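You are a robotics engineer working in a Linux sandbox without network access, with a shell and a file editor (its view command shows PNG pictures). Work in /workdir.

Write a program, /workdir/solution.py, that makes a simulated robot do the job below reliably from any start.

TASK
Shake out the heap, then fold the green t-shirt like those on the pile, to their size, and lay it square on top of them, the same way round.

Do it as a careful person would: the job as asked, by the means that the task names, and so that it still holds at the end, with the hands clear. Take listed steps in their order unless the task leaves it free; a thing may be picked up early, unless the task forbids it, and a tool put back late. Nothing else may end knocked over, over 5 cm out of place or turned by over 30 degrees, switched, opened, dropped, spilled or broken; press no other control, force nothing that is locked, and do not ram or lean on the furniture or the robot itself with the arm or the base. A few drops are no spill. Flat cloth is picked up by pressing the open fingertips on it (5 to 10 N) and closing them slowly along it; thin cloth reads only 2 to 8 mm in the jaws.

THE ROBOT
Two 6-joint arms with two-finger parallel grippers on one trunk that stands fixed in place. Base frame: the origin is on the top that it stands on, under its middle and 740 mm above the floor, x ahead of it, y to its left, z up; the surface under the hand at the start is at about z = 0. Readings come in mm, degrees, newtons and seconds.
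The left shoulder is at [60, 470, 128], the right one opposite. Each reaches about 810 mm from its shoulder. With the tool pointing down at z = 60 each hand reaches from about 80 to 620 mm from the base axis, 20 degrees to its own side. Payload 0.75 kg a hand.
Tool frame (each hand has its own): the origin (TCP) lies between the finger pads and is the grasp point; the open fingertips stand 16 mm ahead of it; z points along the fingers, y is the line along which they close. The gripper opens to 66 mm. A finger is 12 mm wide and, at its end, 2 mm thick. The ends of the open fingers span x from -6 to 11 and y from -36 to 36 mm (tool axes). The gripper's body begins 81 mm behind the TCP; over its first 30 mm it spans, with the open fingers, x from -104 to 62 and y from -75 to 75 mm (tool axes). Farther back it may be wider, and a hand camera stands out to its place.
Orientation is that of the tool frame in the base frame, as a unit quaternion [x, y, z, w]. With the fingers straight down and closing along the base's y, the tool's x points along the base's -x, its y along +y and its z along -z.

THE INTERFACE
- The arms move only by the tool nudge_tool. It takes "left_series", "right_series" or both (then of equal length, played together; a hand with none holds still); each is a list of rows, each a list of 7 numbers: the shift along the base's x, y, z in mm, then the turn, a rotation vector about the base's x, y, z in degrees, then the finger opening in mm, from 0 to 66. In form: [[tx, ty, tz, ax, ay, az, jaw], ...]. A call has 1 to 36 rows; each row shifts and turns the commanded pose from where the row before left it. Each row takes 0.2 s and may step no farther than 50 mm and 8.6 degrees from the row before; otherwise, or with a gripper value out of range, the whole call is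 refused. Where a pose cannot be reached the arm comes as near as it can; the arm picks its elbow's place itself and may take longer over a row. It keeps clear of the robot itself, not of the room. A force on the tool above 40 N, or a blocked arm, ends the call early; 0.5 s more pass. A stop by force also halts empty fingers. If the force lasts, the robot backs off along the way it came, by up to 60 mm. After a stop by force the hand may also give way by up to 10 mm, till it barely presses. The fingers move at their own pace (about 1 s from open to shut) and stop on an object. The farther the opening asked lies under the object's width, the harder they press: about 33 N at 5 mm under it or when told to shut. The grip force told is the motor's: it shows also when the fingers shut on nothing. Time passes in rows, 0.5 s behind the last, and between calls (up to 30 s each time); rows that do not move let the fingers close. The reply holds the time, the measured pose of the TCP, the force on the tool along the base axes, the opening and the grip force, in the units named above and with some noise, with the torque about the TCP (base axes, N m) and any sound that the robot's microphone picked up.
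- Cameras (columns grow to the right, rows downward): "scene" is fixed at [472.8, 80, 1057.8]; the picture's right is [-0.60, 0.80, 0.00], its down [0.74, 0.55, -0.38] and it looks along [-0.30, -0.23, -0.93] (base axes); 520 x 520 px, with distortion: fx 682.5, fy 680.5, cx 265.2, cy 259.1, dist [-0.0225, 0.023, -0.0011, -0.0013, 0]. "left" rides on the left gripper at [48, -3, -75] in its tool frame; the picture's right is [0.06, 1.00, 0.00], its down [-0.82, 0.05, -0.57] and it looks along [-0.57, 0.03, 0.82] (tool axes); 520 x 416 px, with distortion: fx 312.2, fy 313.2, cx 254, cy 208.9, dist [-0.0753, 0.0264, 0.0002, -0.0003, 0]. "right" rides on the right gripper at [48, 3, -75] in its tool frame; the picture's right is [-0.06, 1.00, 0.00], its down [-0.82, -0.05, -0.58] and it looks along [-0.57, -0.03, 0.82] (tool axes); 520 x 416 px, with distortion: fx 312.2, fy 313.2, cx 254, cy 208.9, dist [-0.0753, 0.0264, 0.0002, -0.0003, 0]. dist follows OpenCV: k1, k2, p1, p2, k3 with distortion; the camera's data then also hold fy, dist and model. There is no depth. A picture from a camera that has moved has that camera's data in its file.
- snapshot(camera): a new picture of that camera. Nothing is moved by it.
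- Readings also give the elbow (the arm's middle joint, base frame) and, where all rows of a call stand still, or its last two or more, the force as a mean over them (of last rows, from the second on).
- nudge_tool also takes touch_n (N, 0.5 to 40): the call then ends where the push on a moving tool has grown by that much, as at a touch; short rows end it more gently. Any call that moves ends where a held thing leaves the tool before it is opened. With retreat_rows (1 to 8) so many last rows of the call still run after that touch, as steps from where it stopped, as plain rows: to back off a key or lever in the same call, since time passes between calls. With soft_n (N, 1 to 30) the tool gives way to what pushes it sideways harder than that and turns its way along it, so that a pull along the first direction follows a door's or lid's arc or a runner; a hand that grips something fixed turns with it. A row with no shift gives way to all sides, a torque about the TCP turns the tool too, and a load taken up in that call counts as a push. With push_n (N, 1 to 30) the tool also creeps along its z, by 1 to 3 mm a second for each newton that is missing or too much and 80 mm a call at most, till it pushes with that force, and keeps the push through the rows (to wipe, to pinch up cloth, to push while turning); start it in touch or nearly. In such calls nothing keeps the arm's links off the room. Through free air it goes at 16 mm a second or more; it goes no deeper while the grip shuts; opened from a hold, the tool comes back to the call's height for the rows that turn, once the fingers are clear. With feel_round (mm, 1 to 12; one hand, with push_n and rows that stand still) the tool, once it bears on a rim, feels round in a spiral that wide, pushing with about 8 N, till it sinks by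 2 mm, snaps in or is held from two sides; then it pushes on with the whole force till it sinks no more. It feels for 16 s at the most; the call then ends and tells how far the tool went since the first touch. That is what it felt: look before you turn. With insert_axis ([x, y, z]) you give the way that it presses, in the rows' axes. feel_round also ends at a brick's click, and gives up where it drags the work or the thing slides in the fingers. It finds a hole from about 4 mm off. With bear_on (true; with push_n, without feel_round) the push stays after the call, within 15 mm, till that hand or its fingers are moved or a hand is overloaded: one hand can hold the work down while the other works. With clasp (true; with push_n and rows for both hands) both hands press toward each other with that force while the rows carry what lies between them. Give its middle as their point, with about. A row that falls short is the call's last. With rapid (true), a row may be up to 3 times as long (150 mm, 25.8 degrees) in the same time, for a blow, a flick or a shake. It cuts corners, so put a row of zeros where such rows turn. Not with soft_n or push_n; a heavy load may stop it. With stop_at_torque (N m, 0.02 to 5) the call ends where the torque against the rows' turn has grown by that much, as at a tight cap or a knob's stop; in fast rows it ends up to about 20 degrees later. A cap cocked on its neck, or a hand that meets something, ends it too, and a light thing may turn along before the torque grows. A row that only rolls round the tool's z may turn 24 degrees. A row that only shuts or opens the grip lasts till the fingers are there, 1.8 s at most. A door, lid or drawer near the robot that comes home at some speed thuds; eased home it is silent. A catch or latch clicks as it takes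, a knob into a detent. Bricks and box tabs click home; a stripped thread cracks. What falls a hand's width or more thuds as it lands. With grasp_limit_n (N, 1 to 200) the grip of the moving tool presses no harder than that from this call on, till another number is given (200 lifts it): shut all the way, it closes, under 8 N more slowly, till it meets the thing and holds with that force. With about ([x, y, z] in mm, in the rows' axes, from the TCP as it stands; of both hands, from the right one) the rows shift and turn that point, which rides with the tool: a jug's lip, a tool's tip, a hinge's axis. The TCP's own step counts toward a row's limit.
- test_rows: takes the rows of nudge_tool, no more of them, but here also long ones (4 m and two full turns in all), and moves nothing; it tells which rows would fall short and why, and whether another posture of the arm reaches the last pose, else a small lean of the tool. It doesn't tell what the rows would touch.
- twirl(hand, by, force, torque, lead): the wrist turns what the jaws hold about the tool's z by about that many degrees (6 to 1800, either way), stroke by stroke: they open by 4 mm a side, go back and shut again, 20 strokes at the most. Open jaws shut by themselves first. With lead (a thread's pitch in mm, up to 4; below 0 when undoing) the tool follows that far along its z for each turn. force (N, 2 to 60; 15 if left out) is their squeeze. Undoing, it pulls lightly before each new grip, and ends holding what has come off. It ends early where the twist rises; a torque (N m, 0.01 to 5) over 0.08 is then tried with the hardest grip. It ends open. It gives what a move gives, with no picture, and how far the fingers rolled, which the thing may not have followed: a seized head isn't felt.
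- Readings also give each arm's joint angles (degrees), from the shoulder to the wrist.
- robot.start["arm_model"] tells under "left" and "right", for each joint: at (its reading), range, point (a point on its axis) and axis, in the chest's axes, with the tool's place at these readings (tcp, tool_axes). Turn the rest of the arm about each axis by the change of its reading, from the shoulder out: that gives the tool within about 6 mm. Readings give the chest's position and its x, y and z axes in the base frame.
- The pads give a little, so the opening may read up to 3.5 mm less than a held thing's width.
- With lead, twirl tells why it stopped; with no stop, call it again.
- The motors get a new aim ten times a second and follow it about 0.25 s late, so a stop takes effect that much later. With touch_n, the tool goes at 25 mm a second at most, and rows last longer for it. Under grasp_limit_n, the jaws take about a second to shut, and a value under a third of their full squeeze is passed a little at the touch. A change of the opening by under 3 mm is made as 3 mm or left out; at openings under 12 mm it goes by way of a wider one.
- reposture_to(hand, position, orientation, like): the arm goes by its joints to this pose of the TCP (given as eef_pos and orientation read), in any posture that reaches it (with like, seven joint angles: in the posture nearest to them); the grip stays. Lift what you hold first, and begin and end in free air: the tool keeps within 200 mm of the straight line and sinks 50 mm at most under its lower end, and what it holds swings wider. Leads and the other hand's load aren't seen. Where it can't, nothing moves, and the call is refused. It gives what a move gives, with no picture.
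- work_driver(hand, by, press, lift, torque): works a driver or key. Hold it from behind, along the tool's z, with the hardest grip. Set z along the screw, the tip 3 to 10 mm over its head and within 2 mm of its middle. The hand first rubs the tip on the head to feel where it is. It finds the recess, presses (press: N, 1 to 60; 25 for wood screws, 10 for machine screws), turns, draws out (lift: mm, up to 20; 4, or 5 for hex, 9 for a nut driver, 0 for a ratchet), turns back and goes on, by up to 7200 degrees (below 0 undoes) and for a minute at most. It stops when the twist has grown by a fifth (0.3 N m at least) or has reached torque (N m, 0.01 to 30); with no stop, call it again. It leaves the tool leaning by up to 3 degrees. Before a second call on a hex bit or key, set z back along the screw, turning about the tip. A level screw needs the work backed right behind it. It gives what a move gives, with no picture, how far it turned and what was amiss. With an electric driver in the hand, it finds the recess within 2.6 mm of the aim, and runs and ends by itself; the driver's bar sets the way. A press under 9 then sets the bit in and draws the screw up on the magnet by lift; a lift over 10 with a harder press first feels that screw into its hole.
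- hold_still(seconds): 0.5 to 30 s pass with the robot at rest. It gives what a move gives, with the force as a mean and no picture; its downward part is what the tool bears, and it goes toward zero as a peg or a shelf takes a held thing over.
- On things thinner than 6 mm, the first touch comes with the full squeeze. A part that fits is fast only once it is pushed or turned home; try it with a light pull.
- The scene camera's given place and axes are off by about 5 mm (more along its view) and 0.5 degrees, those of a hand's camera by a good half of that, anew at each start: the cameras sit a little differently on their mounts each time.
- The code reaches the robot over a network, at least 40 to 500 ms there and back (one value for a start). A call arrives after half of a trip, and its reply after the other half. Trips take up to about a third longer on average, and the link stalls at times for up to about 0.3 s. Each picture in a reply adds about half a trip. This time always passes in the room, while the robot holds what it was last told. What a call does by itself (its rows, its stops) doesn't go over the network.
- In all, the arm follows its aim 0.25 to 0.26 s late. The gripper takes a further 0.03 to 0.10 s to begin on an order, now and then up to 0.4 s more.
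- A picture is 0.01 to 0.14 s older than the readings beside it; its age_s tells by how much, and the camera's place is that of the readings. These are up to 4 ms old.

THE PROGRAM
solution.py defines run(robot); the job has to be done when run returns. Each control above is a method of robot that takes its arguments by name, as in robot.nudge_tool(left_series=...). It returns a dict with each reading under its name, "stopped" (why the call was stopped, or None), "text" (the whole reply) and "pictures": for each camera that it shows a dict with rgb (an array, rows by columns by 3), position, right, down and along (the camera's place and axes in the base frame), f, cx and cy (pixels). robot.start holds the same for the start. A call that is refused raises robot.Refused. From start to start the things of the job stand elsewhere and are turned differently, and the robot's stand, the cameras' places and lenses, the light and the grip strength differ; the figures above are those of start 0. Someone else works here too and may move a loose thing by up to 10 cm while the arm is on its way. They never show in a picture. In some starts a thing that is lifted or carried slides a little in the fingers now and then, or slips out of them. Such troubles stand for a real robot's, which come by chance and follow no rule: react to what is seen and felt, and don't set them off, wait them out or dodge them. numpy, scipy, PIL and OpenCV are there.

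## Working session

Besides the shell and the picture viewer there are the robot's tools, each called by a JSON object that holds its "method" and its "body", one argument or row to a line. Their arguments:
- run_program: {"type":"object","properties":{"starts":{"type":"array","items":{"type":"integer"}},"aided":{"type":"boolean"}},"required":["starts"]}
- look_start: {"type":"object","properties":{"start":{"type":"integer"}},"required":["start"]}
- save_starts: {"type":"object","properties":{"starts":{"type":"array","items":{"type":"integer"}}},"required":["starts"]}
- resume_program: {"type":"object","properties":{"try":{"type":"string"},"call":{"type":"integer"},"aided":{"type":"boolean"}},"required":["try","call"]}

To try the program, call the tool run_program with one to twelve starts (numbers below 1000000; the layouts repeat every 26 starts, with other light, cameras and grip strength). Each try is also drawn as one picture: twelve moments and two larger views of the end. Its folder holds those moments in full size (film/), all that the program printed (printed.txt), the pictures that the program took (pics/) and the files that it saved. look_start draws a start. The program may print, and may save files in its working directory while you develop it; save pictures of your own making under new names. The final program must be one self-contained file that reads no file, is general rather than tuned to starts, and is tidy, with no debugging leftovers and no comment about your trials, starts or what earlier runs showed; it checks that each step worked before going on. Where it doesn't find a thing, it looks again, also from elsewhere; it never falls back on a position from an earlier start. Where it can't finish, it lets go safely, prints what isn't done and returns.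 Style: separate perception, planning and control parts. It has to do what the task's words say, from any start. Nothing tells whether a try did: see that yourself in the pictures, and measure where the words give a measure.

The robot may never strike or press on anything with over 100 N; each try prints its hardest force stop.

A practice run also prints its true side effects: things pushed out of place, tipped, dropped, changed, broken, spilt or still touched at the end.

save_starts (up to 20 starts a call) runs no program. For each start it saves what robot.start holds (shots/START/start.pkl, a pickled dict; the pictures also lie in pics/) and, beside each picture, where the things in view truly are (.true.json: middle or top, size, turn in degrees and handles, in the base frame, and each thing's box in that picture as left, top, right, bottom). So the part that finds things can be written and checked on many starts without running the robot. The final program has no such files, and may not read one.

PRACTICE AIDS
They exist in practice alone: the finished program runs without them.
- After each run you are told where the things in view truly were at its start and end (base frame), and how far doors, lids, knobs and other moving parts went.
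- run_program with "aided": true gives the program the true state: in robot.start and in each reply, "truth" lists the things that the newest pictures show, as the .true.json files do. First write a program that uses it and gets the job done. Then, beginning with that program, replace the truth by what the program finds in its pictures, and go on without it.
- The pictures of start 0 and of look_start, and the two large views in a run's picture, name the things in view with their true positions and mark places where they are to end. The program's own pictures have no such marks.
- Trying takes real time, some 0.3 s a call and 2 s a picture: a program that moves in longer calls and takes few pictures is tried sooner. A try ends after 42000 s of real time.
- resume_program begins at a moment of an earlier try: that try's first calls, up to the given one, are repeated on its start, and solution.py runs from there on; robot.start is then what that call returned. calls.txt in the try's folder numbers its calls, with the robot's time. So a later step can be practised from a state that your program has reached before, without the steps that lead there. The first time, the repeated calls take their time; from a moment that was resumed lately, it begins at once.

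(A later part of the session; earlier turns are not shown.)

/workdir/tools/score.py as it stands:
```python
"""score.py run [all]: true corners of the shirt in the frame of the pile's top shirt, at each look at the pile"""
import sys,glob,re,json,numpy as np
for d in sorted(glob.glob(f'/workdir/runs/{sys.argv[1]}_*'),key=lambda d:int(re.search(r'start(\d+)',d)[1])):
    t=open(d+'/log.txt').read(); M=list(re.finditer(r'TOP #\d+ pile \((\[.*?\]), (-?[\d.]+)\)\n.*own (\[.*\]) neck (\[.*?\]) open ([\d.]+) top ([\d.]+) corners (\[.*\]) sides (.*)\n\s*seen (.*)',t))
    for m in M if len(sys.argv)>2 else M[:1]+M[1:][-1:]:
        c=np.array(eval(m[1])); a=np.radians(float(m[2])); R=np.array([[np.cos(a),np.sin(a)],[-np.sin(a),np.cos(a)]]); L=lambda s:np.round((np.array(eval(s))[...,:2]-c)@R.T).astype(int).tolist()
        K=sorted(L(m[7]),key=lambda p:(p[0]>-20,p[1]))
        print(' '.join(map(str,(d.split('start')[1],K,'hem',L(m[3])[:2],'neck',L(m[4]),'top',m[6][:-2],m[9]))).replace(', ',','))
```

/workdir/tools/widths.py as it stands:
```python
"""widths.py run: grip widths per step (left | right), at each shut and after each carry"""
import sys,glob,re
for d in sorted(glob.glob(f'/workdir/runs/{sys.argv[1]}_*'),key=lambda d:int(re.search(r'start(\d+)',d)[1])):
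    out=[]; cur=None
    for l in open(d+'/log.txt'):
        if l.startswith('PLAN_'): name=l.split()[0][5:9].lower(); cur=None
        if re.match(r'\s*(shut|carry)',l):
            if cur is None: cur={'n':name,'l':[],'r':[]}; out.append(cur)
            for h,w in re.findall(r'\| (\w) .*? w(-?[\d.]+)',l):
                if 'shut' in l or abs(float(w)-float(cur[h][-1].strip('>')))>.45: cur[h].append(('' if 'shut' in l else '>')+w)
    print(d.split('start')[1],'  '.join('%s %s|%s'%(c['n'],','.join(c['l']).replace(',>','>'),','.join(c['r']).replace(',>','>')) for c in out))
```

```bash
cd /workdir; cat src/d_move.py src/dev.py
```

```text
# ----------------------------------------------------------------------------- control

OPEN, EMPTY, PRESS, RELEASE = 66.0, 1.0, 7.0, 12.0


class Hands:
    """Moves the hands and keeps track of what they were last told."""

    def __init__(self, robot, planner):
        self.robot, self.planner, self.reading = robot, planner, robot.start
        self.aim = {hand: self.pose(hand) for hand in HANDS}
        self.jaw = {hand: OPEN for hand in HANDS}

    def pose(self, hand):
        axes = Rotation.from_quat([self.reading[hand + "_orientation"]]).as_matrix()
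        return poses_of(self.reading[hand + "_eef_pos"] + TIP * axes[:, :, 2], axes)[0]

    def holds(self, hand):
        return self.jaw[hand] == 0 and self.reading[hand + "_grip_width"] > EMPTY

    def strain(self):
        """By how much the hands are nearer together than they were told to be."""
        return norm(np.subtract(*self.aim.values())[:3]) - norm(np.subtract(*map(self.pose, HANDS))[:3])

    def camera(self, name):
        return Camera(self.robot.snapshot(camera=name)["pictures"][name], name in HANDS)

    def play(self, poses, **options):
        """Sends one row for each pose; returns the poses that are left if one of them was out of reach."""
        for first in range(0, max(map(len, poses.values())), 36):
            series = {}
            for hand in poses:
                part = np.vstack([self.aim[hand], poses[hand][first:first + 36]])
                axes = axes_of(part)
                turns = Rotation.from_matrix(axes[1:] @ np.swapaxes(axes[:-1], 1, 2)).as_rotvec(degrees=True)
                shifts = np.diff(part[:, :3] - TIP * axes[:, :, 2], axis=0)
                series[hand + "_series"] = np.c_[shifts, turns, np.full(len(shifts), self.jaw[hand])].tolist()
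                self.aim[hand] = part[-1]
            self.reading = self.robot.nudge_tool(**series, **options)
            short = re.search(r"out of reach\D*(\d+)", self.reading["text"])
            if self.reading["stopped"] or short:
                self.aim.update({hand: self.pose(hand) for hand in poses})
            if self.reading["stopped"]:
                raise Setback(self.reading["stopped"])
            if short:
                return {hand: way[first + int(short[1]):] for hand, way in poses.items()}
        return {}

    def move(self, waypoints, step=44.0, **options):
        """Goes through the waypoints together, by this many mm a row at most."""
        for _ in range(8):
            ways = {hand: np.vstack([self.aim[hand], way]) for hand, way in waypoints.items()}
            lengths = []
            for way in ways.values():
                way[:, 3] = np.unwrap(way[:, 3], period=360)
                axes = Rotation.from_matrix(axes_of(way))
                turns = np.degrees((axes[1:] * axes[:-1].inv()).magnitude())
                lengths += [norm(np.diff(way[:, :3], axis=0)) / step, turns / 7.5]
            clock = np.r_[0, np.cumsum(np.max(lengths, axis=0) + 1e-6)]
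            ticks = np.linspace(0, clock[-1], int(clock[-1]) + 2)[1:]
            waypoints = self.play({hand: np.transpose([np.interp(ticks, clock, column) for column in way.T])
                                   for hand, way in ways.items()}, **options)
            if not any(map(len, waypoints.values())):
                return
        raise Setback("a pose was out of reach")

    def settle(self, goals):
        """Makes up for what the soft joints leave the fingertips short of their goals."""
        errors = {hand: goal[:2] - self.pose(hand)[:2] for hand, goal in goals.items()}
        if max(map(norm, errors.values())) > 3:
            self.move({hand: shifted(self.aim[hand], np.clip(error, -12, 12)) for hand, error in errors.items()})

    def unwind(self, hand):
        """Takes a hand to its resting place by its joints, if its arm is not in the posture that is planned with."""
        rest = self.planner.rest(hand)
        joints = np.insert(self.planner.arms[hand].solve([self.pose(hand), rest])[0], 2, 0, axis=1)
        joints[:, ::2] *= -SIDE[hand]  # the left arm reads as the mirror image of the right one
        planned, resting = joints
        if abs(planned - self.reading[hand + "_joint angles"]).max() > 90:
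            self.get_clear([hand])
            axes = axes_of(rest)[0]
            self.reading = self.robot.reposture_to(hand=hand, position=list(rest[:3] - TIP * axes[:, 2]),
                                                   orientation=list(Rotation.from_matrix(axes).as_quat()), like=list(resting))
            self.aim[hand] = self.pose(hand) if self.reading["stopped"] else rest

    def travel(self, goals):
        """Takes the hands to these poses, one after the other if need be."""
        for hand in goals:
            self.unwind(hand)
        goals = {h: goal for h, goal in goals.items() if norm(goal[:3] - self.aim[h][:3]) > 1
                 or norm(wrap(goal[3:] - self.aim[h][3:])) > 1}
        self.jaw.update({hand: OPEN for hand in goals if not self.holds(hand)})
        while goals:
            choices = [goals] + [{hand: goal} for hand, goal in goals.items() if len(goals) > 1]
            route = next(filter(None, (self.planner.route(self.aim, choice) for choice in choices)), None)
            if route is None:
                raise Setback("there is no free way for the hands")
            self.move(route)
            goals = {hand: goal for hand, goal in goals.items() if hand not in route}

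    def rest(self, **others):
        """Takes the hands out of the scene camera's view, but for those that are given another pose."""
        self.travel({hand: others.get(hand, self.planner.rest(hand)) for hand in HANDS})

    def work_jaws(self, jaws, rows=1, **options):
        self.jaw.update(jaws)
        self.play({hand: np.tile(self.aim[hand], (rows, 1)) for hand in jaws}, **options)

    def press(self, jaws):
        """Lets the open fingertips sink until they bear on the cloth."""
        for _ in range(4):
            before = {hand: self.pose(hand)[2] for hand in jaws}
            self.work_jaws(jaws, rows=2, push_n=PRESS)
            if all(self.reading[h + "_ft_force"][2] > PRESS or before[h] - self.pose(h)[2] < 1 for h in jaws):
                return

    def touch(self, poses, jaws):
        """Sets the open fingertips down at these poses and presses them on."""
        goals = {hand: shifted(pose, (0, 0, 3) - 7 * axes_of(pose)[0, :, 2]) for hand, pose in poses.items()}
        self.jaw.update(jaws)
        self.move({hand: [shifted(goal, (0, 0, 25)), goal] for hand, goal in goals.items()}, step=14)
        self.settle(goals)
        self.press(jaws)

    def ease(self, hands):
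        """Takes note of how far pressing has moved the fingertips."""
        for hand in hands:
            pointing = axes_of(self.aim[hand])[0, :, 2]
            self.aim[hand] = shifted(self.aim[hand], pointing * ((self.pose(hand) - self.aim[hand])[:3] @ pointing))

    def pinch(self, poses, holds):
        """Shuts the fingertips on the cloth, and again a little farther on where they caught too little."""
        waiting = list(poses)
        for attempt in range(4):
            jaws = {hand: holds[hand].jaw for hand in waiting}
            if attempt:
                self.work_jaws(jaws)
            self.touch({hand: shifted(poses[hand], 6 * attempt * holds[hand].inward) for hand in waiting}, jaws)
            self.work_jaws(dict.fromkeys(waiting, 0), push_n=PRESS)
            self.ease(waiting)
            waiting = [hand for hand in waiting if not self.holds(hand)
                       or attempt < 2 and self.reading[hand + "_grip_width"] < holds[hand].thinnest]
            if not waiting:
                return
        raise Setback("the fingers did not get the cloth")

    def check_grips(self, hands):
        if not all(map(self.holds, hands)):
            raise Setback("the cloth slipped out of the fingers")

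    def carry(self, waypoints, step=30.0):
        self.check_grips(waypoints)
        self.move(waypoints, step)
        self.check_grips(waypoints)

    def steer(self, waypoints, parts):
        """Carries the cloth in parts, making up in each for what the soft joints left the hands short before."""
        for part in parts:
            lags = {hand: np.clip(self.aim[hand][:3] - self.pose(hand)[:3], -30, 30) for hand in waypoints}
            self.carry({hand: shifted(way[part], lags[hand]) for hand, way in waypoints.items()})

    def shake(self, times):
        stroke = np.array([-1, -1, 0, 0] * times)[:, None] * (0, 0, SHAKE_DEPTH, 0, 0, 0)
        self.play({hand: self.aim[hand] + stroke for hand in filter(self.holds, HANDS)}, rapid=True)

    def let_go(self, retreats):
        self.work_jaws({hand: self.reading[hand + "_grip_width"] + RELEASE for hand in retreats})
        self.move(retreats, step=20)

    def get_clear(self, hands=HANDS):
        """Sets down whatever is still held, opens the fingers and raises them off the cloth."""
        for hand in filter(self.holds, hands):
            low = np.tile(self.aim[hand], (12, 1))
            low[:, 2] = np.linspace(low[0, 2], min(low[0, 2], 40), len(low))
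            slack = self.planner.slack(hand, low)[0]
            with suppress(Setback):
                self.move({hand: low[np.logical_and.accumulate(slack >= min(slack[0], 0))]})
        for hand in hands:
            if self.jaw[hand] == 0:
                with suppress(Setback):
                    self.work_jaws({hand: 30})
            if self.aim[hand][2] < APPROACH:
                homeward = unit(self.planner.arms[hand].shoulder[:2] - self.aim[hand][:2])
                raised = [shifted(self.aim[hand], at(back * homeward, APPROACH - self.aim[hand][2])) for back in (0, 25, -25, 50, -50)]
                with suppress(Setback):
                    self.move({hand: max(raised, key=lambda pose: min(self.planner.slack(hand, pose)[0][0], 20))})



# ============================ development only
import time as _time, json as _json, traceback as _tb
_log=open('log.txt','w'); _t0=_time.time(); _S={'n':0,'truth':[]}
def log(*a): print(*a,file=_log,flush=True)
def _I(v): return np.round(np.array(v,float)).astype(int).tolist()
class _Robot:
    def __init__(s,r): s.r=r; s.start=r.start; s.Refused=r.Refused; s.keep(r.start)
    def keep(s,l):
        for t in l.get('truth') or []:
            k=t['name']+('top' if t['name'].startswith('folded') and t['centre'][2]>30 else ''); _S[k]=t
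        return l
    def nudge_tool(s,**k):
        l=s.keep(s.r.nudge_tool(**k)); _S['n']+=1
        for ln in l['text'].split('\n'):
            if not any(k in ln.split(':')[0] for k in('clock','eef','orient','ft_','grip_w','finger_f','joint angles','joints allow','elbow','chest','mean force','so far')): log('     !',ln[:200])
        return l
    def reposture_to(s,**k):
        log('REPOSTURE',k['hand']); _S['n']+=1; l=s.r.reposture_to(**k); log('   ',l[k['hand']+'_joint angles'],l['stopped']); return l
    def snapshot(s,**k):
        _S['n']+=1; return s.keep(s.r.snapshot(**k))
def _tee():
    t=_S.get('green t-shirt')
    if t:
        K=np.array(t['corners'])[:,:2]
        log('     tee own',_I(t['own_corners']),'neck',_I(t['neck']),'open',t['lies_open'],'top',t['top_z'],'corners',_I(K),'sides',_I(norm(K-np.roll(K,1,0))))
def _pile():
    t=_S.get('folded green t-shirttop')
    return (_I(t['centre'][:2]),wrap(t['yaw']+90)) if t else None
def _wrap(cls,name,after=None,before=None):
    f=getattr(cls,name) if cls else globals()[name]
    def g(*a,**k):
        if before: before(*a,**k)
        t=_time.process_time()
        try: r=f(*a,**k)
        except (Setback,GiveUp) as e:
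            if not getattr(e,'told',0): log('SETBACK in',name,':',e); e.told=1
            raise
        _S['cpu']=_time.process_time()-t
        if after: after(r,*a,**k)
        return r
    if cls: setattr(cls,name,g)
    else: globals()[name]=g
def _show(tag):
    def f(r,s,*a,**k):
        l=s.reading; o='%s #%d t%.1f w%.0f'%(tag,_S['n'],l['clock'],_time.time()-_t0)
        for h in (a[0] if a and isinstance(a[0],dict) else HANDS): o+=' | %s %s c%s F%s w%.1f'%(h[0],_I(s.pose(h)[:3]),_I(np.r_[s.aim[h][:3],wrap(s.aim[h][3:])]),_I(l[h+'_ft_force']),l[h+'_grip_width'])
        log(o.replace(', ',','))
    return f
for _n in('let_go','carry','shake','settle','press'): _wrap(Hands,_n,_show(_n))
_wrap(Hands,'work_jaws',lambda r,s,j,**k: _show('  shut')(r,s,j) if min(j.values())==0 else None)
_wrap(Hands,'play'); _wrap(Hands,'travel'); _wrap(Job,'take'); _wrap(Eyes,'offset'); _wrap(Eyes,'from_above')
_wrap(None,'register',lambda r,c,tip,v,f,*a,**k: log('  register #%d'%_S['n'],_I(tip),None if r[0] is None else _I(r[0]),'agree %.2f cpu %.1f'%(r[1],_S['cpu'])))
_wrap(None,'local_offset',lambda r,c,v,f,e: log('  offset #%d'%_S['n'],_I(f),_I(r[0]),'exp',_I(e),'agree %.2f'%r[1],_I(_S['green t-shirt']['neck']) if 'green t-shirt' in _S else ''))
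_wrap(Planner,'carry',lambda r,s,holds: log('  plan cost %.1f cpu %.1f'%(r[0],_S['cpu']),*[(h[0],_I(np.r_[w[2,:2],wrap(w[2,3:])]),_I(np.r_[w[-2,:2],wrap(w[-2,3:])])) for h,w in r[1].items()]))
_wrap(Options,'__init__',lambda r,s,p,h,hold: [log('    blocked',h,i,_I(s.poses[i,0,:3]),_I((FORBIDDEN-c.min())/100)) for i,c in enumerate(s.costs) if c.min()>=FORBIDDEN])
_wrap(Eyes,'find_shirt',lambda r,s,*a: (log('LOOK #%d'%_S['n'],*(('centre',_I(r.centre),'area',_I(area(r.mask)),'print',_I(area(r.print)),'star',None if r.star is None else _I(r.star),'diag',_I(norm(np.subtract(*r.diagonal())))) if r else ('NONE',))),_tee()))
_wrap(Eyes,'sight_pile',lambda r,*a: log('PILE #%d'%_S['n'],r and (_I(r.box.origin),round(r.box.angle,1),_I(r.box.size),'star',_I(r.box.local(r.top.star)),len(r.top.hidden)),'true',_pile()))
_wrap(Eyes,'find_pile',lambda r,*a: log('PILE close',_I(r.origin),round(r.angle,1),'true',_pile()))
def _top(r,s):
    b=s.sighting.box; L=b.local(r.outline); _S['k']=_S.get('k',0)+1
    log('TOP #%d'%_S['n'],'pile',_pile()); _tee(); log('     seen','over',_I(L.max(0)-b.size/2),_I(-L.min(0)-b.size/2),'fill %.2f'%(area(r.mask)/Box(r.outline,0).size.prod()),'star',None if r.star is None else _I(b.local(r.star)))
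    A,B=np.meshgrid(np.arange(160,-160,-1.),np.arange(150,-150,-1.),indexing='ij'); c=copy.copy(_S['cam']); G=globals(); keep=G['MAP_POINTS']; G['MAP_POINTS']=b.world(np.dstack([A,B]))
    im=c.top_view(r.view.height)[0][...,::-1].copy(); G['MAP_POINTS']=keep
    cv2.polylines(im,[np.round((160,150)-b.local(s.sighting.top.outline))[:,::-1].astype(np.int32)],True,(0,0,255),1); cv2.imwrite('top_%d.png'%_S['k'],im)
_wrap(Eyes,'top_of_pile',_top)
_wrap(Hands,'camera',lambda r,*a:_S.update(cam=r))
_wrap(None,'cross_fold',lambda r,s,p: log('CROSS',_I(r[0].origin),round(r[0].angle,1),_I(r[1]),'box',_I(Box(s.outline,-90).size),'star',_I(r[0].local(s.star))))
for _n in('drag_by_corner','hang_by_corners','hang_by_apex','square_up','hang_by_sleeves','take_off_pile','recover','fold_first_side','fold_second_side','stack','push_pile'):
    _wrap(Job,_n,before=lambda *a,_n=_n,**k: _step(_n))
_LIMIT=4200
def _step(n):
    log('STEP',n); _S['watch']=n in('stack','push_pile')
    if n[:4] in('drag','hang','take','fold') and _time.time()-_t0>_LIMIT: raise GiveUp('dev time limit')
_wrap(Job,'folded_so_far',lambda r,*a: log('     WIDTHS',[_I(np.ptp([f.local(r[0].end(f,0,w))[0] for w in(1,-1)])) for f in [Frame(r[0].star+d*r[1].along,r[1].angle+90) for d in(-320,-230,-140,-60,20)]]))
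_wrap(Job,'trial_pull'); _wrap(Hands,'strain',lambda r,s: log('     strain %.0f'%r))
_wrap(Fit,'__init__',lambda r,s,t,b: log('     FIT',_I(s.jutting),_I(s.errors),s.folded,s.square,'print',area(t.print)))
def _save(r,*a):
    if r:
        import pickle,gzip; _S['look']='look_%03d'%_S['n']; _S['im']=im=r.view.rgb[...,::-1].copy(); im[~r.view.seen]//=2; cv2.imwrite(_S['look']+'.png',im)
        cv2.imwrite(_S['look']+'m.png',(r.view.green*100+r.view.seen*50).astype(np.uint8))
_wrap(Eyes,'find_shirt',_save)
def _mark(s,poses,holds):
    for h,o in holds.items(): cv2.circle(_S['im'],_I((o.track[0,:2]-MAP_CORNER)/CELL),3,(0,0,255) if h=='right' else (255,0,0),-1)
    cv2.imwrite(_S['look']+'g.png',_S['im'])
_wrap(Hands,'pinch',before=_mark)
for _n in [n for n in list(globals()) if n.startswith('plan_') and n!='plan_drag']:
    _wrap(None,_n,before=lambda *a,_n=_n,**k: log(_n.upper(),*[(_I(x.origin),round(x.angle,1),_I(getattr(x,'size',0))) if isinstance(x,Frame) else _I(x) for x in a if not isinstance(x,(Cloth,str,Hang,Hold,dict)) and not (isinstance(x,list) and isinstance(x[0],Hold))]))
def _hanging(r,s,w,*a,**k):
    if not _S.get('watch'): return
    s.robot.snapshot(camera='scene'); t=_S.get('green t-shirt')
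    a,b=(s.pose(h)[:3] for h in HANDS); f=Frame((a+b)[:2]/2,heading(a-b)-90); L=lambda P:_I(np.c_[f.local(np.array(P)[:,:2]),np.array(P)[:,2:]])
    log('     HANG',L(t['corners']),'own',L(t['own_corners']),'neck',L([t['neck']]))
_wrap(Hands,'carry',_hanging)
def _resume(r):
    st=r.start=dict(r.start); log('RESUME',[k for k in st if 'left' not in k and 'right' not in k],list(st['pictures']))
    st['pictures']={h:r.snapshot(camera=h)['pictures'][h] for h in HANDS}
    st.setdefault('arm_model',{h:{'point':[0,[60,470*SIDE[h],0]]} for h in HANDS})
    job=Job(r); job.lifted=True
    def pile(x,y,a): job.planner.pile=Box(Frame((x,y),a).world([(110,91),(-110,91),(-110,-91),(110,-91)]),a)
    def offsets(l,r): job.eyes.offsets={'left':[np.array(l,float)],'right':[np.array(r,float)]}
    G=globals(); G.update(job=job,pile=pile,offsets=offsets); log(_RESUME)
    try: exec(_RESUME,G)
    except Exception as e: log(_tb.format_exc()); print('CRASH',repr(e)[:150])
_run=run
def run(robot):
    if _RESUME: return _resume(_Robot(robot))
    if _KEYS:
        p=robot.start['pictures']; k=p['left']['f']*7+p['scene']['f']+3*p['scene']['position'][0]
        v=_KEYS[min(_KEYS,key=lambda q:abs(q-k))]; log('VARIANT',v); exec(v,globals())
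    r=_Robot(robot)
    try: _run(r)
    except Exception as e: log(_tb.format_exc()); print('CRASH',repr(e)[:150])
    r.snapshot(camera='scene'); log('END #%d'%_S['n'],'pile',_pile()); _tee()
```

```bash
cd /workdir/tools; export OMP_NUM_THREADS=1; python score.py 026 all; python widths.py 026 | cut -c1-260
```

```text
6 [[-96,-96],[-123,68],[96,-99],[80,95]] hem [[49,46],[88,-67]] neck [100,-3] top 86 over [0,4] [14,18] fill 0.87 star [26,-3]
6 [[-73,-96],[-110,66],[108,-88],[100,79]] hem [[63,60],[95,-51]] neck [82,-2] top 105 over [2,10] [0,9] fill 0.88 star None
6 [[-73,-96],[-110,66],[108,-88],[100,79]] hem [[63,60],[95,-51]] neck [82,-2] top 105 over [2,11] [0,8] fill 0.88 star None
9 [[-96,-69],[-111,88],[96,-85],[86,111]] hem [[84,59],[67,-40]] neck [96,20] top 92 over [2,20] [5,-2] fill 0.85 star [29,13]
9 [[-94,-68],[-107,87],[91,-86],[82,103]] hem [[84,59],[71,-42]] neck [107,6] top 91 over [7,12] [0,-5] fill 0.87 star [31,1]
9 [[-88,-69],[-96,89],[110,-75],[81,102]] hem [[84,58],[74,-43]] neck [110,14] top 104 over [9,12] [-1,-10] fill 0.87 star [41,-1]
9 [[-80,-63],[-81,91],[125,-54],[81,102]] hem [[84,59],[74,-43]] neck [133,-14] top 114 over [29,12] [-9,-11] fill 0.82 star [62,-26]
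10 [[-97,-58],[-85,108],[102,-64],[98,104]] hem [[93,66],[84,-41]] neck [102,4] top 91 over [4,20] [-7,-1] fill 0.86 star [29,2]
10 [[-84,-64],[-72,101],[109,-59],[98,98]] hem [[97,57],[89,-47]] neck [101,-2] top 100 over [4,15] [-8,0] fill 0.87 star [27,-5]
10 [[-85,-66],[-63,101],[103,-71],[99,98]] hem [[99,56],[90,-49]] neck [98,-7] top 108 over [1,13] [-8,1] fill 0.88 star [24,-12]
10 [[-78,-69],[-60,78],[94,-80],[94,87]] hem [[89,44],[89,-46]] neck [92,-2] top 128 over [2,8] [-8,6] fill 0.85 star None
13 [[-107,-90],[-107,61],[91,-108],[106,77]] hem [[73,49],[46,-63]] neck [112,-10] top 101 over [12,0] [13,13] fill 0.87 star [43,-16]
13 [[-94,-89],[-92,68],[104,-100],[110,55]] hem [[75,50],[50,-62]] neck [97,-2] top 99 over [8,0] [3,10] fill 0.86 star [47,-21]
13 [[-95,-82],[-90,67],[104,-102],[109,54]] hem [[76,50],[50,-62]] neck [102,-6] top 108 over [11,0] [-3,13] fill 0.87 star None
14 [[-102,-77],[-103,91],[93,-107],[100,106]] hem [[69,50],[56,-37]] neck [109,9] top 88 over [7,14] [-2,15] fill 0.88 star [45,9]
14 [[-105,-79],[-110,74],[92,-97],[88,95]] hem [[65,50],[53,-37]] neck [94,13] top 102 over [-3,9] [1,12] fill 0.88 star [16,2]
15 [[-125,-104],[-125,90],[67,-101],[80,103]] hem [[30,32],[-12,-60]] neck [89,20] top 90 over [-4,18] [34,24] fill 0.83 star [23,21]
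15 [[-112,-100],[-114,73],[52,-113],[80,105]] hem [[43,32],[-8,-61]] neck [79,7] top 99 over [-6,12] [23,22] fill 0.82 star [31,15]
15 [[-103,-91],[-110,62],[81,-85],[83,103]] hem [[52,31],[-5,-60]] neck [85,3] top 107 over [-1,9] [13,20] fill 0.80 star [37,12]
15 [[-93,-89],[-105,60],[84,-80],[85,98]] hem [[56,24],[1,-55]] neck [92,-1] top 117 over [4,3] [7,16] fill 0.80 star [42,7]
21 [[-118,-98],[-147,75],[66,-97],[49,94]] hem [[20,63],[-29,-94]] neck [78,-9] top 93 over [-8,10] [38,38] fill 0.80 star [12,-9]
21 [[-77,-103],[-132,61],[72,-91],[64,97]] hem [[33,70],[-19,-91]] neck [80,-7] top 102 over [-6,15] [22,32] fill 0.78 star [17,-7]
21 [[-40,-117],[-120,49],[75,-88],[73,85]] hem [[40,65],[-13,-90]] neck [75,-12] top 122 over [-7,11] [9,37] fill 0.76 star [16,-12]
21 [[-71,-85],[-91,44],[77,-102],[54,68]] hem [[33,32],[9,-70]] neck [33,-29] top 129 over [-6,-1] [-8,39] fill 0.85 star None
22 [[-103,-103],[-116,73],[97,-90],[81,102]] hem [[55,43],[36,-83]] neck [97,5] top 92 over [0,9] [8,17] fill 0.85 star [34,8]
22 [[-94,-94],[-112,69],[92,-60],[88,93]] hem [[55,45],[36,-81]] neck [83,-5] top 100 over [-9,9] [2,18] fill 0.83 star [23,4]
22 [[-87,-77],[-106,65],[57,-86],[90,92]] hem [[56,46],[36,-78]] neck [68,-11] top 109 over [-8,8] [-3,16] fill 0.84 star [11,8]
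22 [[-59,-91],[-102,71],[52,-82],[92,90]] hem [[53,45],[24,-77]] neck [65,-12] top 122 over [-8,9] [-3,13] fill 0.84 star [6,10]
23 [[-111,-75],[-102,101],[84,-92],[90,94]] hem [[63,58],[72,-34]] neck [85,-11] top 93 over [-10,11] [8,0] fill 0.91 star [28,-7]
23 [[-108,-76],[-94,96],[95,-85],[91,84]] hem [[65,56],[74,-30]] neck [92,-13] top 97 over [-7,9] [6,-4] fill 0.89 star [31,-19]
24 [[-114,-79],[-120,79],[80,-95],[66,108]] hem [[34,73],[70,-17]] neck [90,-9] top 95 over [-8,15] [10,11] fill 0.87 star [23,-6]
2 hang 3.8|4.2
6 hang 3.2|3.1  hang 4.2|3.0  hang 3.4|4.5  hang 4.3|4.5>3.0  hang 3.8|4.5>4.0  tuck 3.2|4.4>3.9  stac 6.9>6.4|7.2>6.5  nudg 8.7,6.4>4.2|
8 hang 3.6>3.1|2.4  hang 3.1|3.6  tuck 3.8|3.6  stac 6.5>4.8>4.3,3.4>2.9|5.3>4.8  hang 5.0|4.1  hang 3.8|7.2>6.7
9 hang 2.2|3.2  hang 3.0|5.2  hang 7.2|3.0  hang 3.6|2.4  hang 3.2|6.4>3.6  tuck 3.0|3.8  stac 6.0>5.2|7.0  nudg 6.8|  nudg 9.6|  nudg 9.6|
10 hang 3.7>3.0|3.5>3.0  hang 3.0|6.2>5.3  hang 3.0|0.0  hang 3.0|3.2  hang 3.7|3.9  tuck 6.2>3.0|3.9  stac 6.2>5.1|6.9>6.2  nudg 9.0>8.5|  nudg 9.2|  nudg 10.1|
13 hang 2.3|4.6>4.1  hang 3.2|3.2  hang 3.8|2.9  hang 3.8|3.8  hang 3.5|3.2  hang 2.9|3.5  hang 3.8|4.3  hang 3.8|3.5  hang 2.9|3.2  hang 2.9|4.1  tuck 4.3|3.8  stac 5.8|6.1  nudg 6.4|  nudg 8.1>7.5|
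14 hang 3.4|2.8  hang 3.8|3.5  tuck 4.9>4.3|3.9  stac 5.9>5.0|5.7  nudg 4.9|
15 hang 3.2|1.8  hang 4.3>3.6|3.2  tuck 5.0|4.7>4.0  stac 7.6>6.8|6.1>5.0  nudg |8.6  nudg |10.4  nudg |10.4>9.7
21 hang 4.0|4.3  hang 3.2|3.1  hang 3.4|2.9  tuck 4.0|3.8  stac 7.4>6.5|7.6>6.8  nudg |8.3  nudg |9.7  nudg |10.6>9.9
22 hang 2.8|3.9  hang 3.6|3.9  tuck 3.9|3.4  stac 6.7>5.9|6.7>6.2  nudg 7.0>5.0|  nudg 7.3>6.7|  nudg 8.7>8.1|
23 hang 4.2|3.2  hang 3.4|3.7>3.2  tuck 6.5>3.1|3.7  stac 6.8|5.3>4.8  nudg 7.0>6.5|
24 hang 3.2|3.7  hang 3.0|3.7  hang 3.9|3.7  hang 3.7|4.1>3.6  tuck 3.4|3.6  stac 6.8>6.2|6.3
```

```bash
cd /workdir/tools; export OMP_NUM_THREADS=1; cat tops2.py; ls ../runs/026_start10; cat ../src/c_ways.py
```

```text
"""tops2.py N scale run [starts]: the pictures of the pile's top"""
import sys,glob,re,cv2
from geo import sheet
ims=[]
for d in ([f'/workdir/runs/{sys.argv[3]}_start{s}' for s in sys.argv[4:]] or sorted(glob.glob(f'/workdir/runs/{sys.argv[3]}_*'),key=lambda d:int(re.search(r'start(\d+)',d)[1]))):
    for f in sorted(glob.glob(d+'/top_*.png')):
        im=cv2.resize(cv2.imread(f),None,fx=float(sys.argv[2]),fy=float(sys.argv[2]),interpolation=cv2.INTER_AREA); cv2.putText(im,d.split('start')[1]+'/'+f[-5],(3,14),0,.5,(0,0,255),1); ims.append(im)
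cv2.imwrite('/workdir/view/b.png',sheet(ims,int(sys.argv[1])))
calls.txt
film
film.png
log.txt
look_008.png
look_008g.png
look_008m.png
look_024.png
look_024g.png
look_024m.png
look_042.png
look_042g.png
look_042m.png
look_060.png
look_060g.png
look_060m.png
look_077.png
look_077g.png
look_077m.png
look_093.png
look_093g.png
look_093m.png
look_114.png
look_114m.png
look_127.png
look_127g.png
look_127m.png
pics
printed.txt
solution.py
top_1.png
top_2.png
top_3.png
top_4.png


# ----------------------------------------------------------------------------- planning: the cloth
# The shirt stays face up. A fold is made by lifting both ends of its line, so that the flap hangs
# down, and by laying the line down again on a slant, so that the flap trails under the rest.
# Each plan is a list of alternatives; an alternative gives a hold for each hand that takes part.

SHAKE_DEPTH = 100
LINE_JAW, LINE_INSET, LINE_LENGTH, LINE_LEAN, LINE_SWEEP, LINE_SHAKES = 40, 20, 404, 0.4, 18, 1
TUCK_STRETCH = 3
STACK_LEAN, STACK_JAW, STACK_BITE, STACK_STRETCH, STACK_SWEEP, STACK_STIFF, SPLAY = 0.5, 66, 22, 4, 15, 20, 24
SPREAD_SPAN, TIP_JAW = 442, 38
TOP_SPARE, PRINT_ASIDE, ROUNDING, LEAST_SPAN, END_SHORT, LAY_SCALE = 10, 4, 2, 100, 26, 0.88
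NUDGE_JAW, NUDGE_LIFT, NUDGE_TURN, PACKET_GYRATION = 50, 25, 90, 85
BOARD_RIM, BOARD_GYRATION = 18, 92

# Ways of the fingertips, as (distance ahead of where they end, height).
SPREAD_WAY = [(-110, 375), (-195, 325), (-195, 275), (-140, 218), (-70, 182), (10, 167), (95, 164), (80, 128),
              (50, 82), (22, 44), (0, 14)]
SIDE_WAY = [(-260, 360), (-305, 325), (-280, 262), (-225, 200), (-168, 140), (-113, 88), (-65, 50), (-30, 26), (0, 12)]
HEM_WAY = [(-300, 465), (-345, 430), (-320, 360), (-255, 270), (-180, 180), (-110, 100), (-50, 42), (0, 12)]
TUCK_WAY = [(0, 0), (-12, 35), (-35, 80), (-70, 122), (-120, 158), (-168, 170), (-160, 142), (-120, 108), (-80, 70),
            (-45, 40), (-20, 22), (0, 12)]
PEEL_WAY = [(0, 0), (-5, 45), (-18, 100), (-35, 160), (-50, 220), (-50, 270)]
STACK_WAY = [(-217, 268), (-216, 240), (-213, 215), (-195, 191), (-172, 167), (-135, 132), (-96, 96), (-55, 58),
             (-23, 33), (0, 20)]
DRAG_WAY = [(-1, 500), (-0.9, 430), (-0.7, 320), (-0.48, 200), (-0.26, 90), (-0.11, 35), (0, 15)]


@dataclass
class Hang:
    """How the shirt hangs between the hands, and how they lay it down."""

    span: float
    height: float
    shakes: int
    way: list
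    lean: float = 0.0
    sweep: float = 0.0


HEM_HANG = Hang(HEM_WIDTH - 25, 470, 2, HEM_WAY)


def spread_hang(higher):
    return Hang(SPREAD_SPAN, 395, 2, [(x, z + higher * (120 < z < 200)) for x, z in SPREAD_WAY])


def line_hang(length):
    return Hang(length - 2 * LINE_INSET, 395, LINE_SHAKES, SIDE_WAY, LINE_LEAN, LINE_SWEEP)


def either_way(first, second):
    return [dict(zip(HANDS, pair)) for pair in ((first, second), (second, first))]


def trailing(count, last, lean):
    """A lean that grows over the last points of a track."""
    return np.r_[np.zeros(count - last), np.linspace(0, 1, last)][:, None] * lean


def tip_grip(shirt, tip, depth=20):
    """A pinch just inside a corner, with its ridge pointing into the cloth."""
    inward = shirt.inward(tip)
    return Hold(at([tip + depth * inward], 0), heading(inward), inward, TIP_JAW)


def line_grip(end, inward, deeper=0):
    """A pinch through both faces of the shirt, just inside one end of a fold line."""
    return Hold(at([end + (LINE_INSET + deeper) * inward], 0), heading(inward), inward, LINE_JAW + deeper, stiffness=2, thinnest=2.3)


def led(grip, shift):
    """The grip with a first move close above the table."""
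    return replace(grip, track=np.vstack([grip.track, grip.track + at(shift, 15)]))


def plan_hang(grips, goal, hang):
    """Lifts the shirt by a left and a right grip, spreads it, and lays it down along the goal's axis."""
    starts, lead = np.array([grip.track[-1, :2] for grip in grips]), len(grips[0].track) - 1
    middle, span = starts.mean(0), norm(starts[0] - starts[1])
    leftward = goal.across * np.sign(goal.across[1])
    swing = wrap(heading(leftward) - heading(starts[0] - starts[1]))
    top = np.array([285, goal.origin[1]])
    shares = np.array([0, 0, 0.08, 0.22, 0.38, 0.54, 0.7, 0.86, 1, 1])
    heights = np.r_[np.linspace(0, hang.height, len(shares) - 1), hang.height]
    spans = np.r_[span + (0.88 * hang.span - span) * shares[:-1] ** (1.5 if span < 0.88 * hang.span else 0.3), hang.span]
    progress = np.r_[np.zeros(lead), shares, np.ones(len(hang.way))]

    def hold(grip, side, shift):
        outward = side * direction(heading(leftward) - swing * (1 - progress))
        lift = at(middle + (top - middle) * shares[:, None] + outward[lead:-len(hang.way)] * spans[:, None] / 2, heights)
        lay = [at(goal.world((x, 0)) + (shift, 0) + outward[-1] * (hang.span - 12 * (z > 250)) / 2, z) for x, z in hang.way]
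        turn = swing + wrap(heading(-outward[0]) - heading(grip.inward))
        lean = -0.35 * progress[:, None] * outward + trailing(len(progress), 5, -hang.lean * goal.along)
        return replace(grip, track=np.vstack([grip.track, lift[1:], lay]), turn=turn * progress, lean=lean,
                       sways=[(lead + len(lift) - 1, (0, 0, -SHAKE_DEPTH))], price=abs(shift) / 3,
                       sweep=at(hang.sweep * goal.along, 3))

    return [{hand: hold(grip, SIDE[hand], shift) for hand, grip in zip(HANDS, grips)} for shift in (0, 25, -25)]


def plan_drag(hand, grip, start, end):
    """Lifts the shirt high by one point and lays it out in a line, so that its farthest corner lies at the start."""
    lay = np.array([at(end + share * (end - start), z) for share, z in DRAG_WAY])
    shares = np.linspace(0, 1, 9)[:-1, None]
    track = np.vstack([grip.track[0] + (lay[0] - grip.track[0]) * shares ** (2, 2, 1), lay])
    return {hand: replace(grip, track=track, stiffness=0.5, sways=[(len(shares), (0, 0, -SHAKE_DEPTH))])}


def plan_tuck(grips, outward):
    """Raises a fold line until its flap hangs free, and lays it back where it was, with the flap under it."""
    distance, height = np.transpose(TUCK_WAY)
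    holds = []
    for grip in grips:
        stretch = TUCK_STRETCH * np.minimum(np.arange(len(height)) / 3, 1)[:, None] * grip.inward
        track = at(grip.track[0, :2] + distance[:, None] * outward - stretch, height)
        holds.append(replace(grip, track=track, lean=trailing(len(track), 5, -LINE_LEAN * outward),
                             sweep=at(LINE_SWEEP * outward, 3)))
    return either_way(*holds)


def slid(pile, distance, turn):
    """The pile's box after it has gone this far to its left, along an arc that turns it."""
    return pile.moved(distance * direction(pile.angle + 90 + turn / 2), turn)


def plan_push(hand, pile, distance, turn):
    """Slides the pile by the edge of its board, with the open fingertips on the table."""
    way = np.sign(distance)
    contact = np.array([np.clip(np.radians(turn) / distance * BOARD_GYRATION ** 2, -60, 60),
                        -way * (pile.size[1] / 2 + BOARD_RIM + 6)])
    shares = np.array([0, 0, 0.33, 0.67, 1])
    boards = [slid(pile, share * distance, share * turn) for share in shares]
    track = at([board.world(contact) for board in boards], 0)
    track[0, :2] -= 30 * way * pile.across
    return [{hand: Hold(track, pile.angle + 90, None, OPEN, turn * shares, 0.33 * way * pile.across,
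                       stiffness=60, sweep=at(-25 * way * boards[-1].across, 15))}]


def cross_fold(strip, pile):
    """A frame on the middle of the strip's cross fold, facing the hem, and how far to either side to pinch.

    The pinches take in the inner edges of the flaps, where those hang in balance with their sleeves.
    """
    box = Box(strip.outline, -90)
    star = box.local(strip.star)
    middle = Frame(box.world((star[0] + COLLAR_AHEAD - pile.size[0] - TOP_SPARE, 0)), box.angle + 90)
    centre = middle.local(MAP_POINTS[strip.print].mean(0))[0] - PRINT_ASIDE
    edges = np.array([middle.local(strip.end(middle, 0, way))[0] for way in (-1, 1)])
    reach = np.clip(2 * abs(edges - centre) + 2 * ROUNDING - BODY_WIDTH / 2 + STACK_BITE, 25, 70)
    pinches = centre + (-1, 1) * (reach + max(0, LEAST_SPAN - reach.sum()) / 2)
    return Frame(middle.world((edges.mean(), 0)), box.angle + 180), edges.mean() - pinches


def plan_stacking(start, pinches, pile):
    """Lifts the strip by its cross fold and lays it on the pile, collar first, with the hem end under it."""
    end = Frame(pile.world((END_SHORT - pile.size[0] / 2, 0)), pile.angle + 180)
    turn = wrap(end.angle - start.angle)
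    rise = np.array([at(start.world((x, 0)), z + 3) for x, z in PEEL_WAY])
    lay = np.array([at(end.world((x * LAY_SCALE, 0)), z + PILE_TOP) for x, z in STACK_WAY])
    swing = np.linspace(at(rise[-1], lay[0, 2]), lay[0], 6)[:-1]
    progress = np.r_[np.zeros(len(rise)), np.linspace(0, 1, 6)[:-1], np.ones(len(lay))]
    raised = np.minimum(np.arange(len(progress)) / 3, 1)
    holds = []
    for aside in pinches:
        outward = np.sign(aside) * direction(start.angle + 90 + turn * progress)
        track = np.vstack([rise, swing, lay]) + at((abs(aside) + STACK_STRETCH * raised[:, None]) * outward, 0)
        lean = trailing(len(track), 5, -STACK_LEAN * end.along) - 0.7 * raised[:, None] * outward
        holds.append(Hold(track, heading(-outward[0]), outward[0], STACK_JAW, turn * progress, lean, SPLAY * raised,
                          STACK_STIFF, thinnest=4.4, sweep=at(STACK_SWEEP * end.along, 3), peek=at(25 * outward[0], 0)))
    return either_way(*holds)
def plan_nudge(hand, pile, ahead, at_collar, at_fold):
    """Draws the folded shirt along the pile, and its two ends to the left, by one pinch through all layers."""
    aside, turn = (at_collar + at_fold) / 2, (at_collar - at_fold) / (2 * PACKET_GYRATION)
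    along = np.clip(PACKET_GYRATION ** 2 * turn / np.copysign(max(abs(aside), 4), aside), -55, 40)
    start, end = pile.world([(along - ahead, -aside - turn * along), (along, 0)])
    track = at([start, start, end, end], PILE_TOP + 4 + np.array([0, NUDGE_LIFT, NUDGE_LIFT, 10]))
    return [{hand: Hold(track, pile.angle + NUDGE_TURN, -pile.along, NUDGE_JAW, stiffness=4)}]
```

```bash
cd /workdir/tools; export OMP_NUM_THREADS=1; python tops2.py 8 0.8 026
```

```text
(no output)
```

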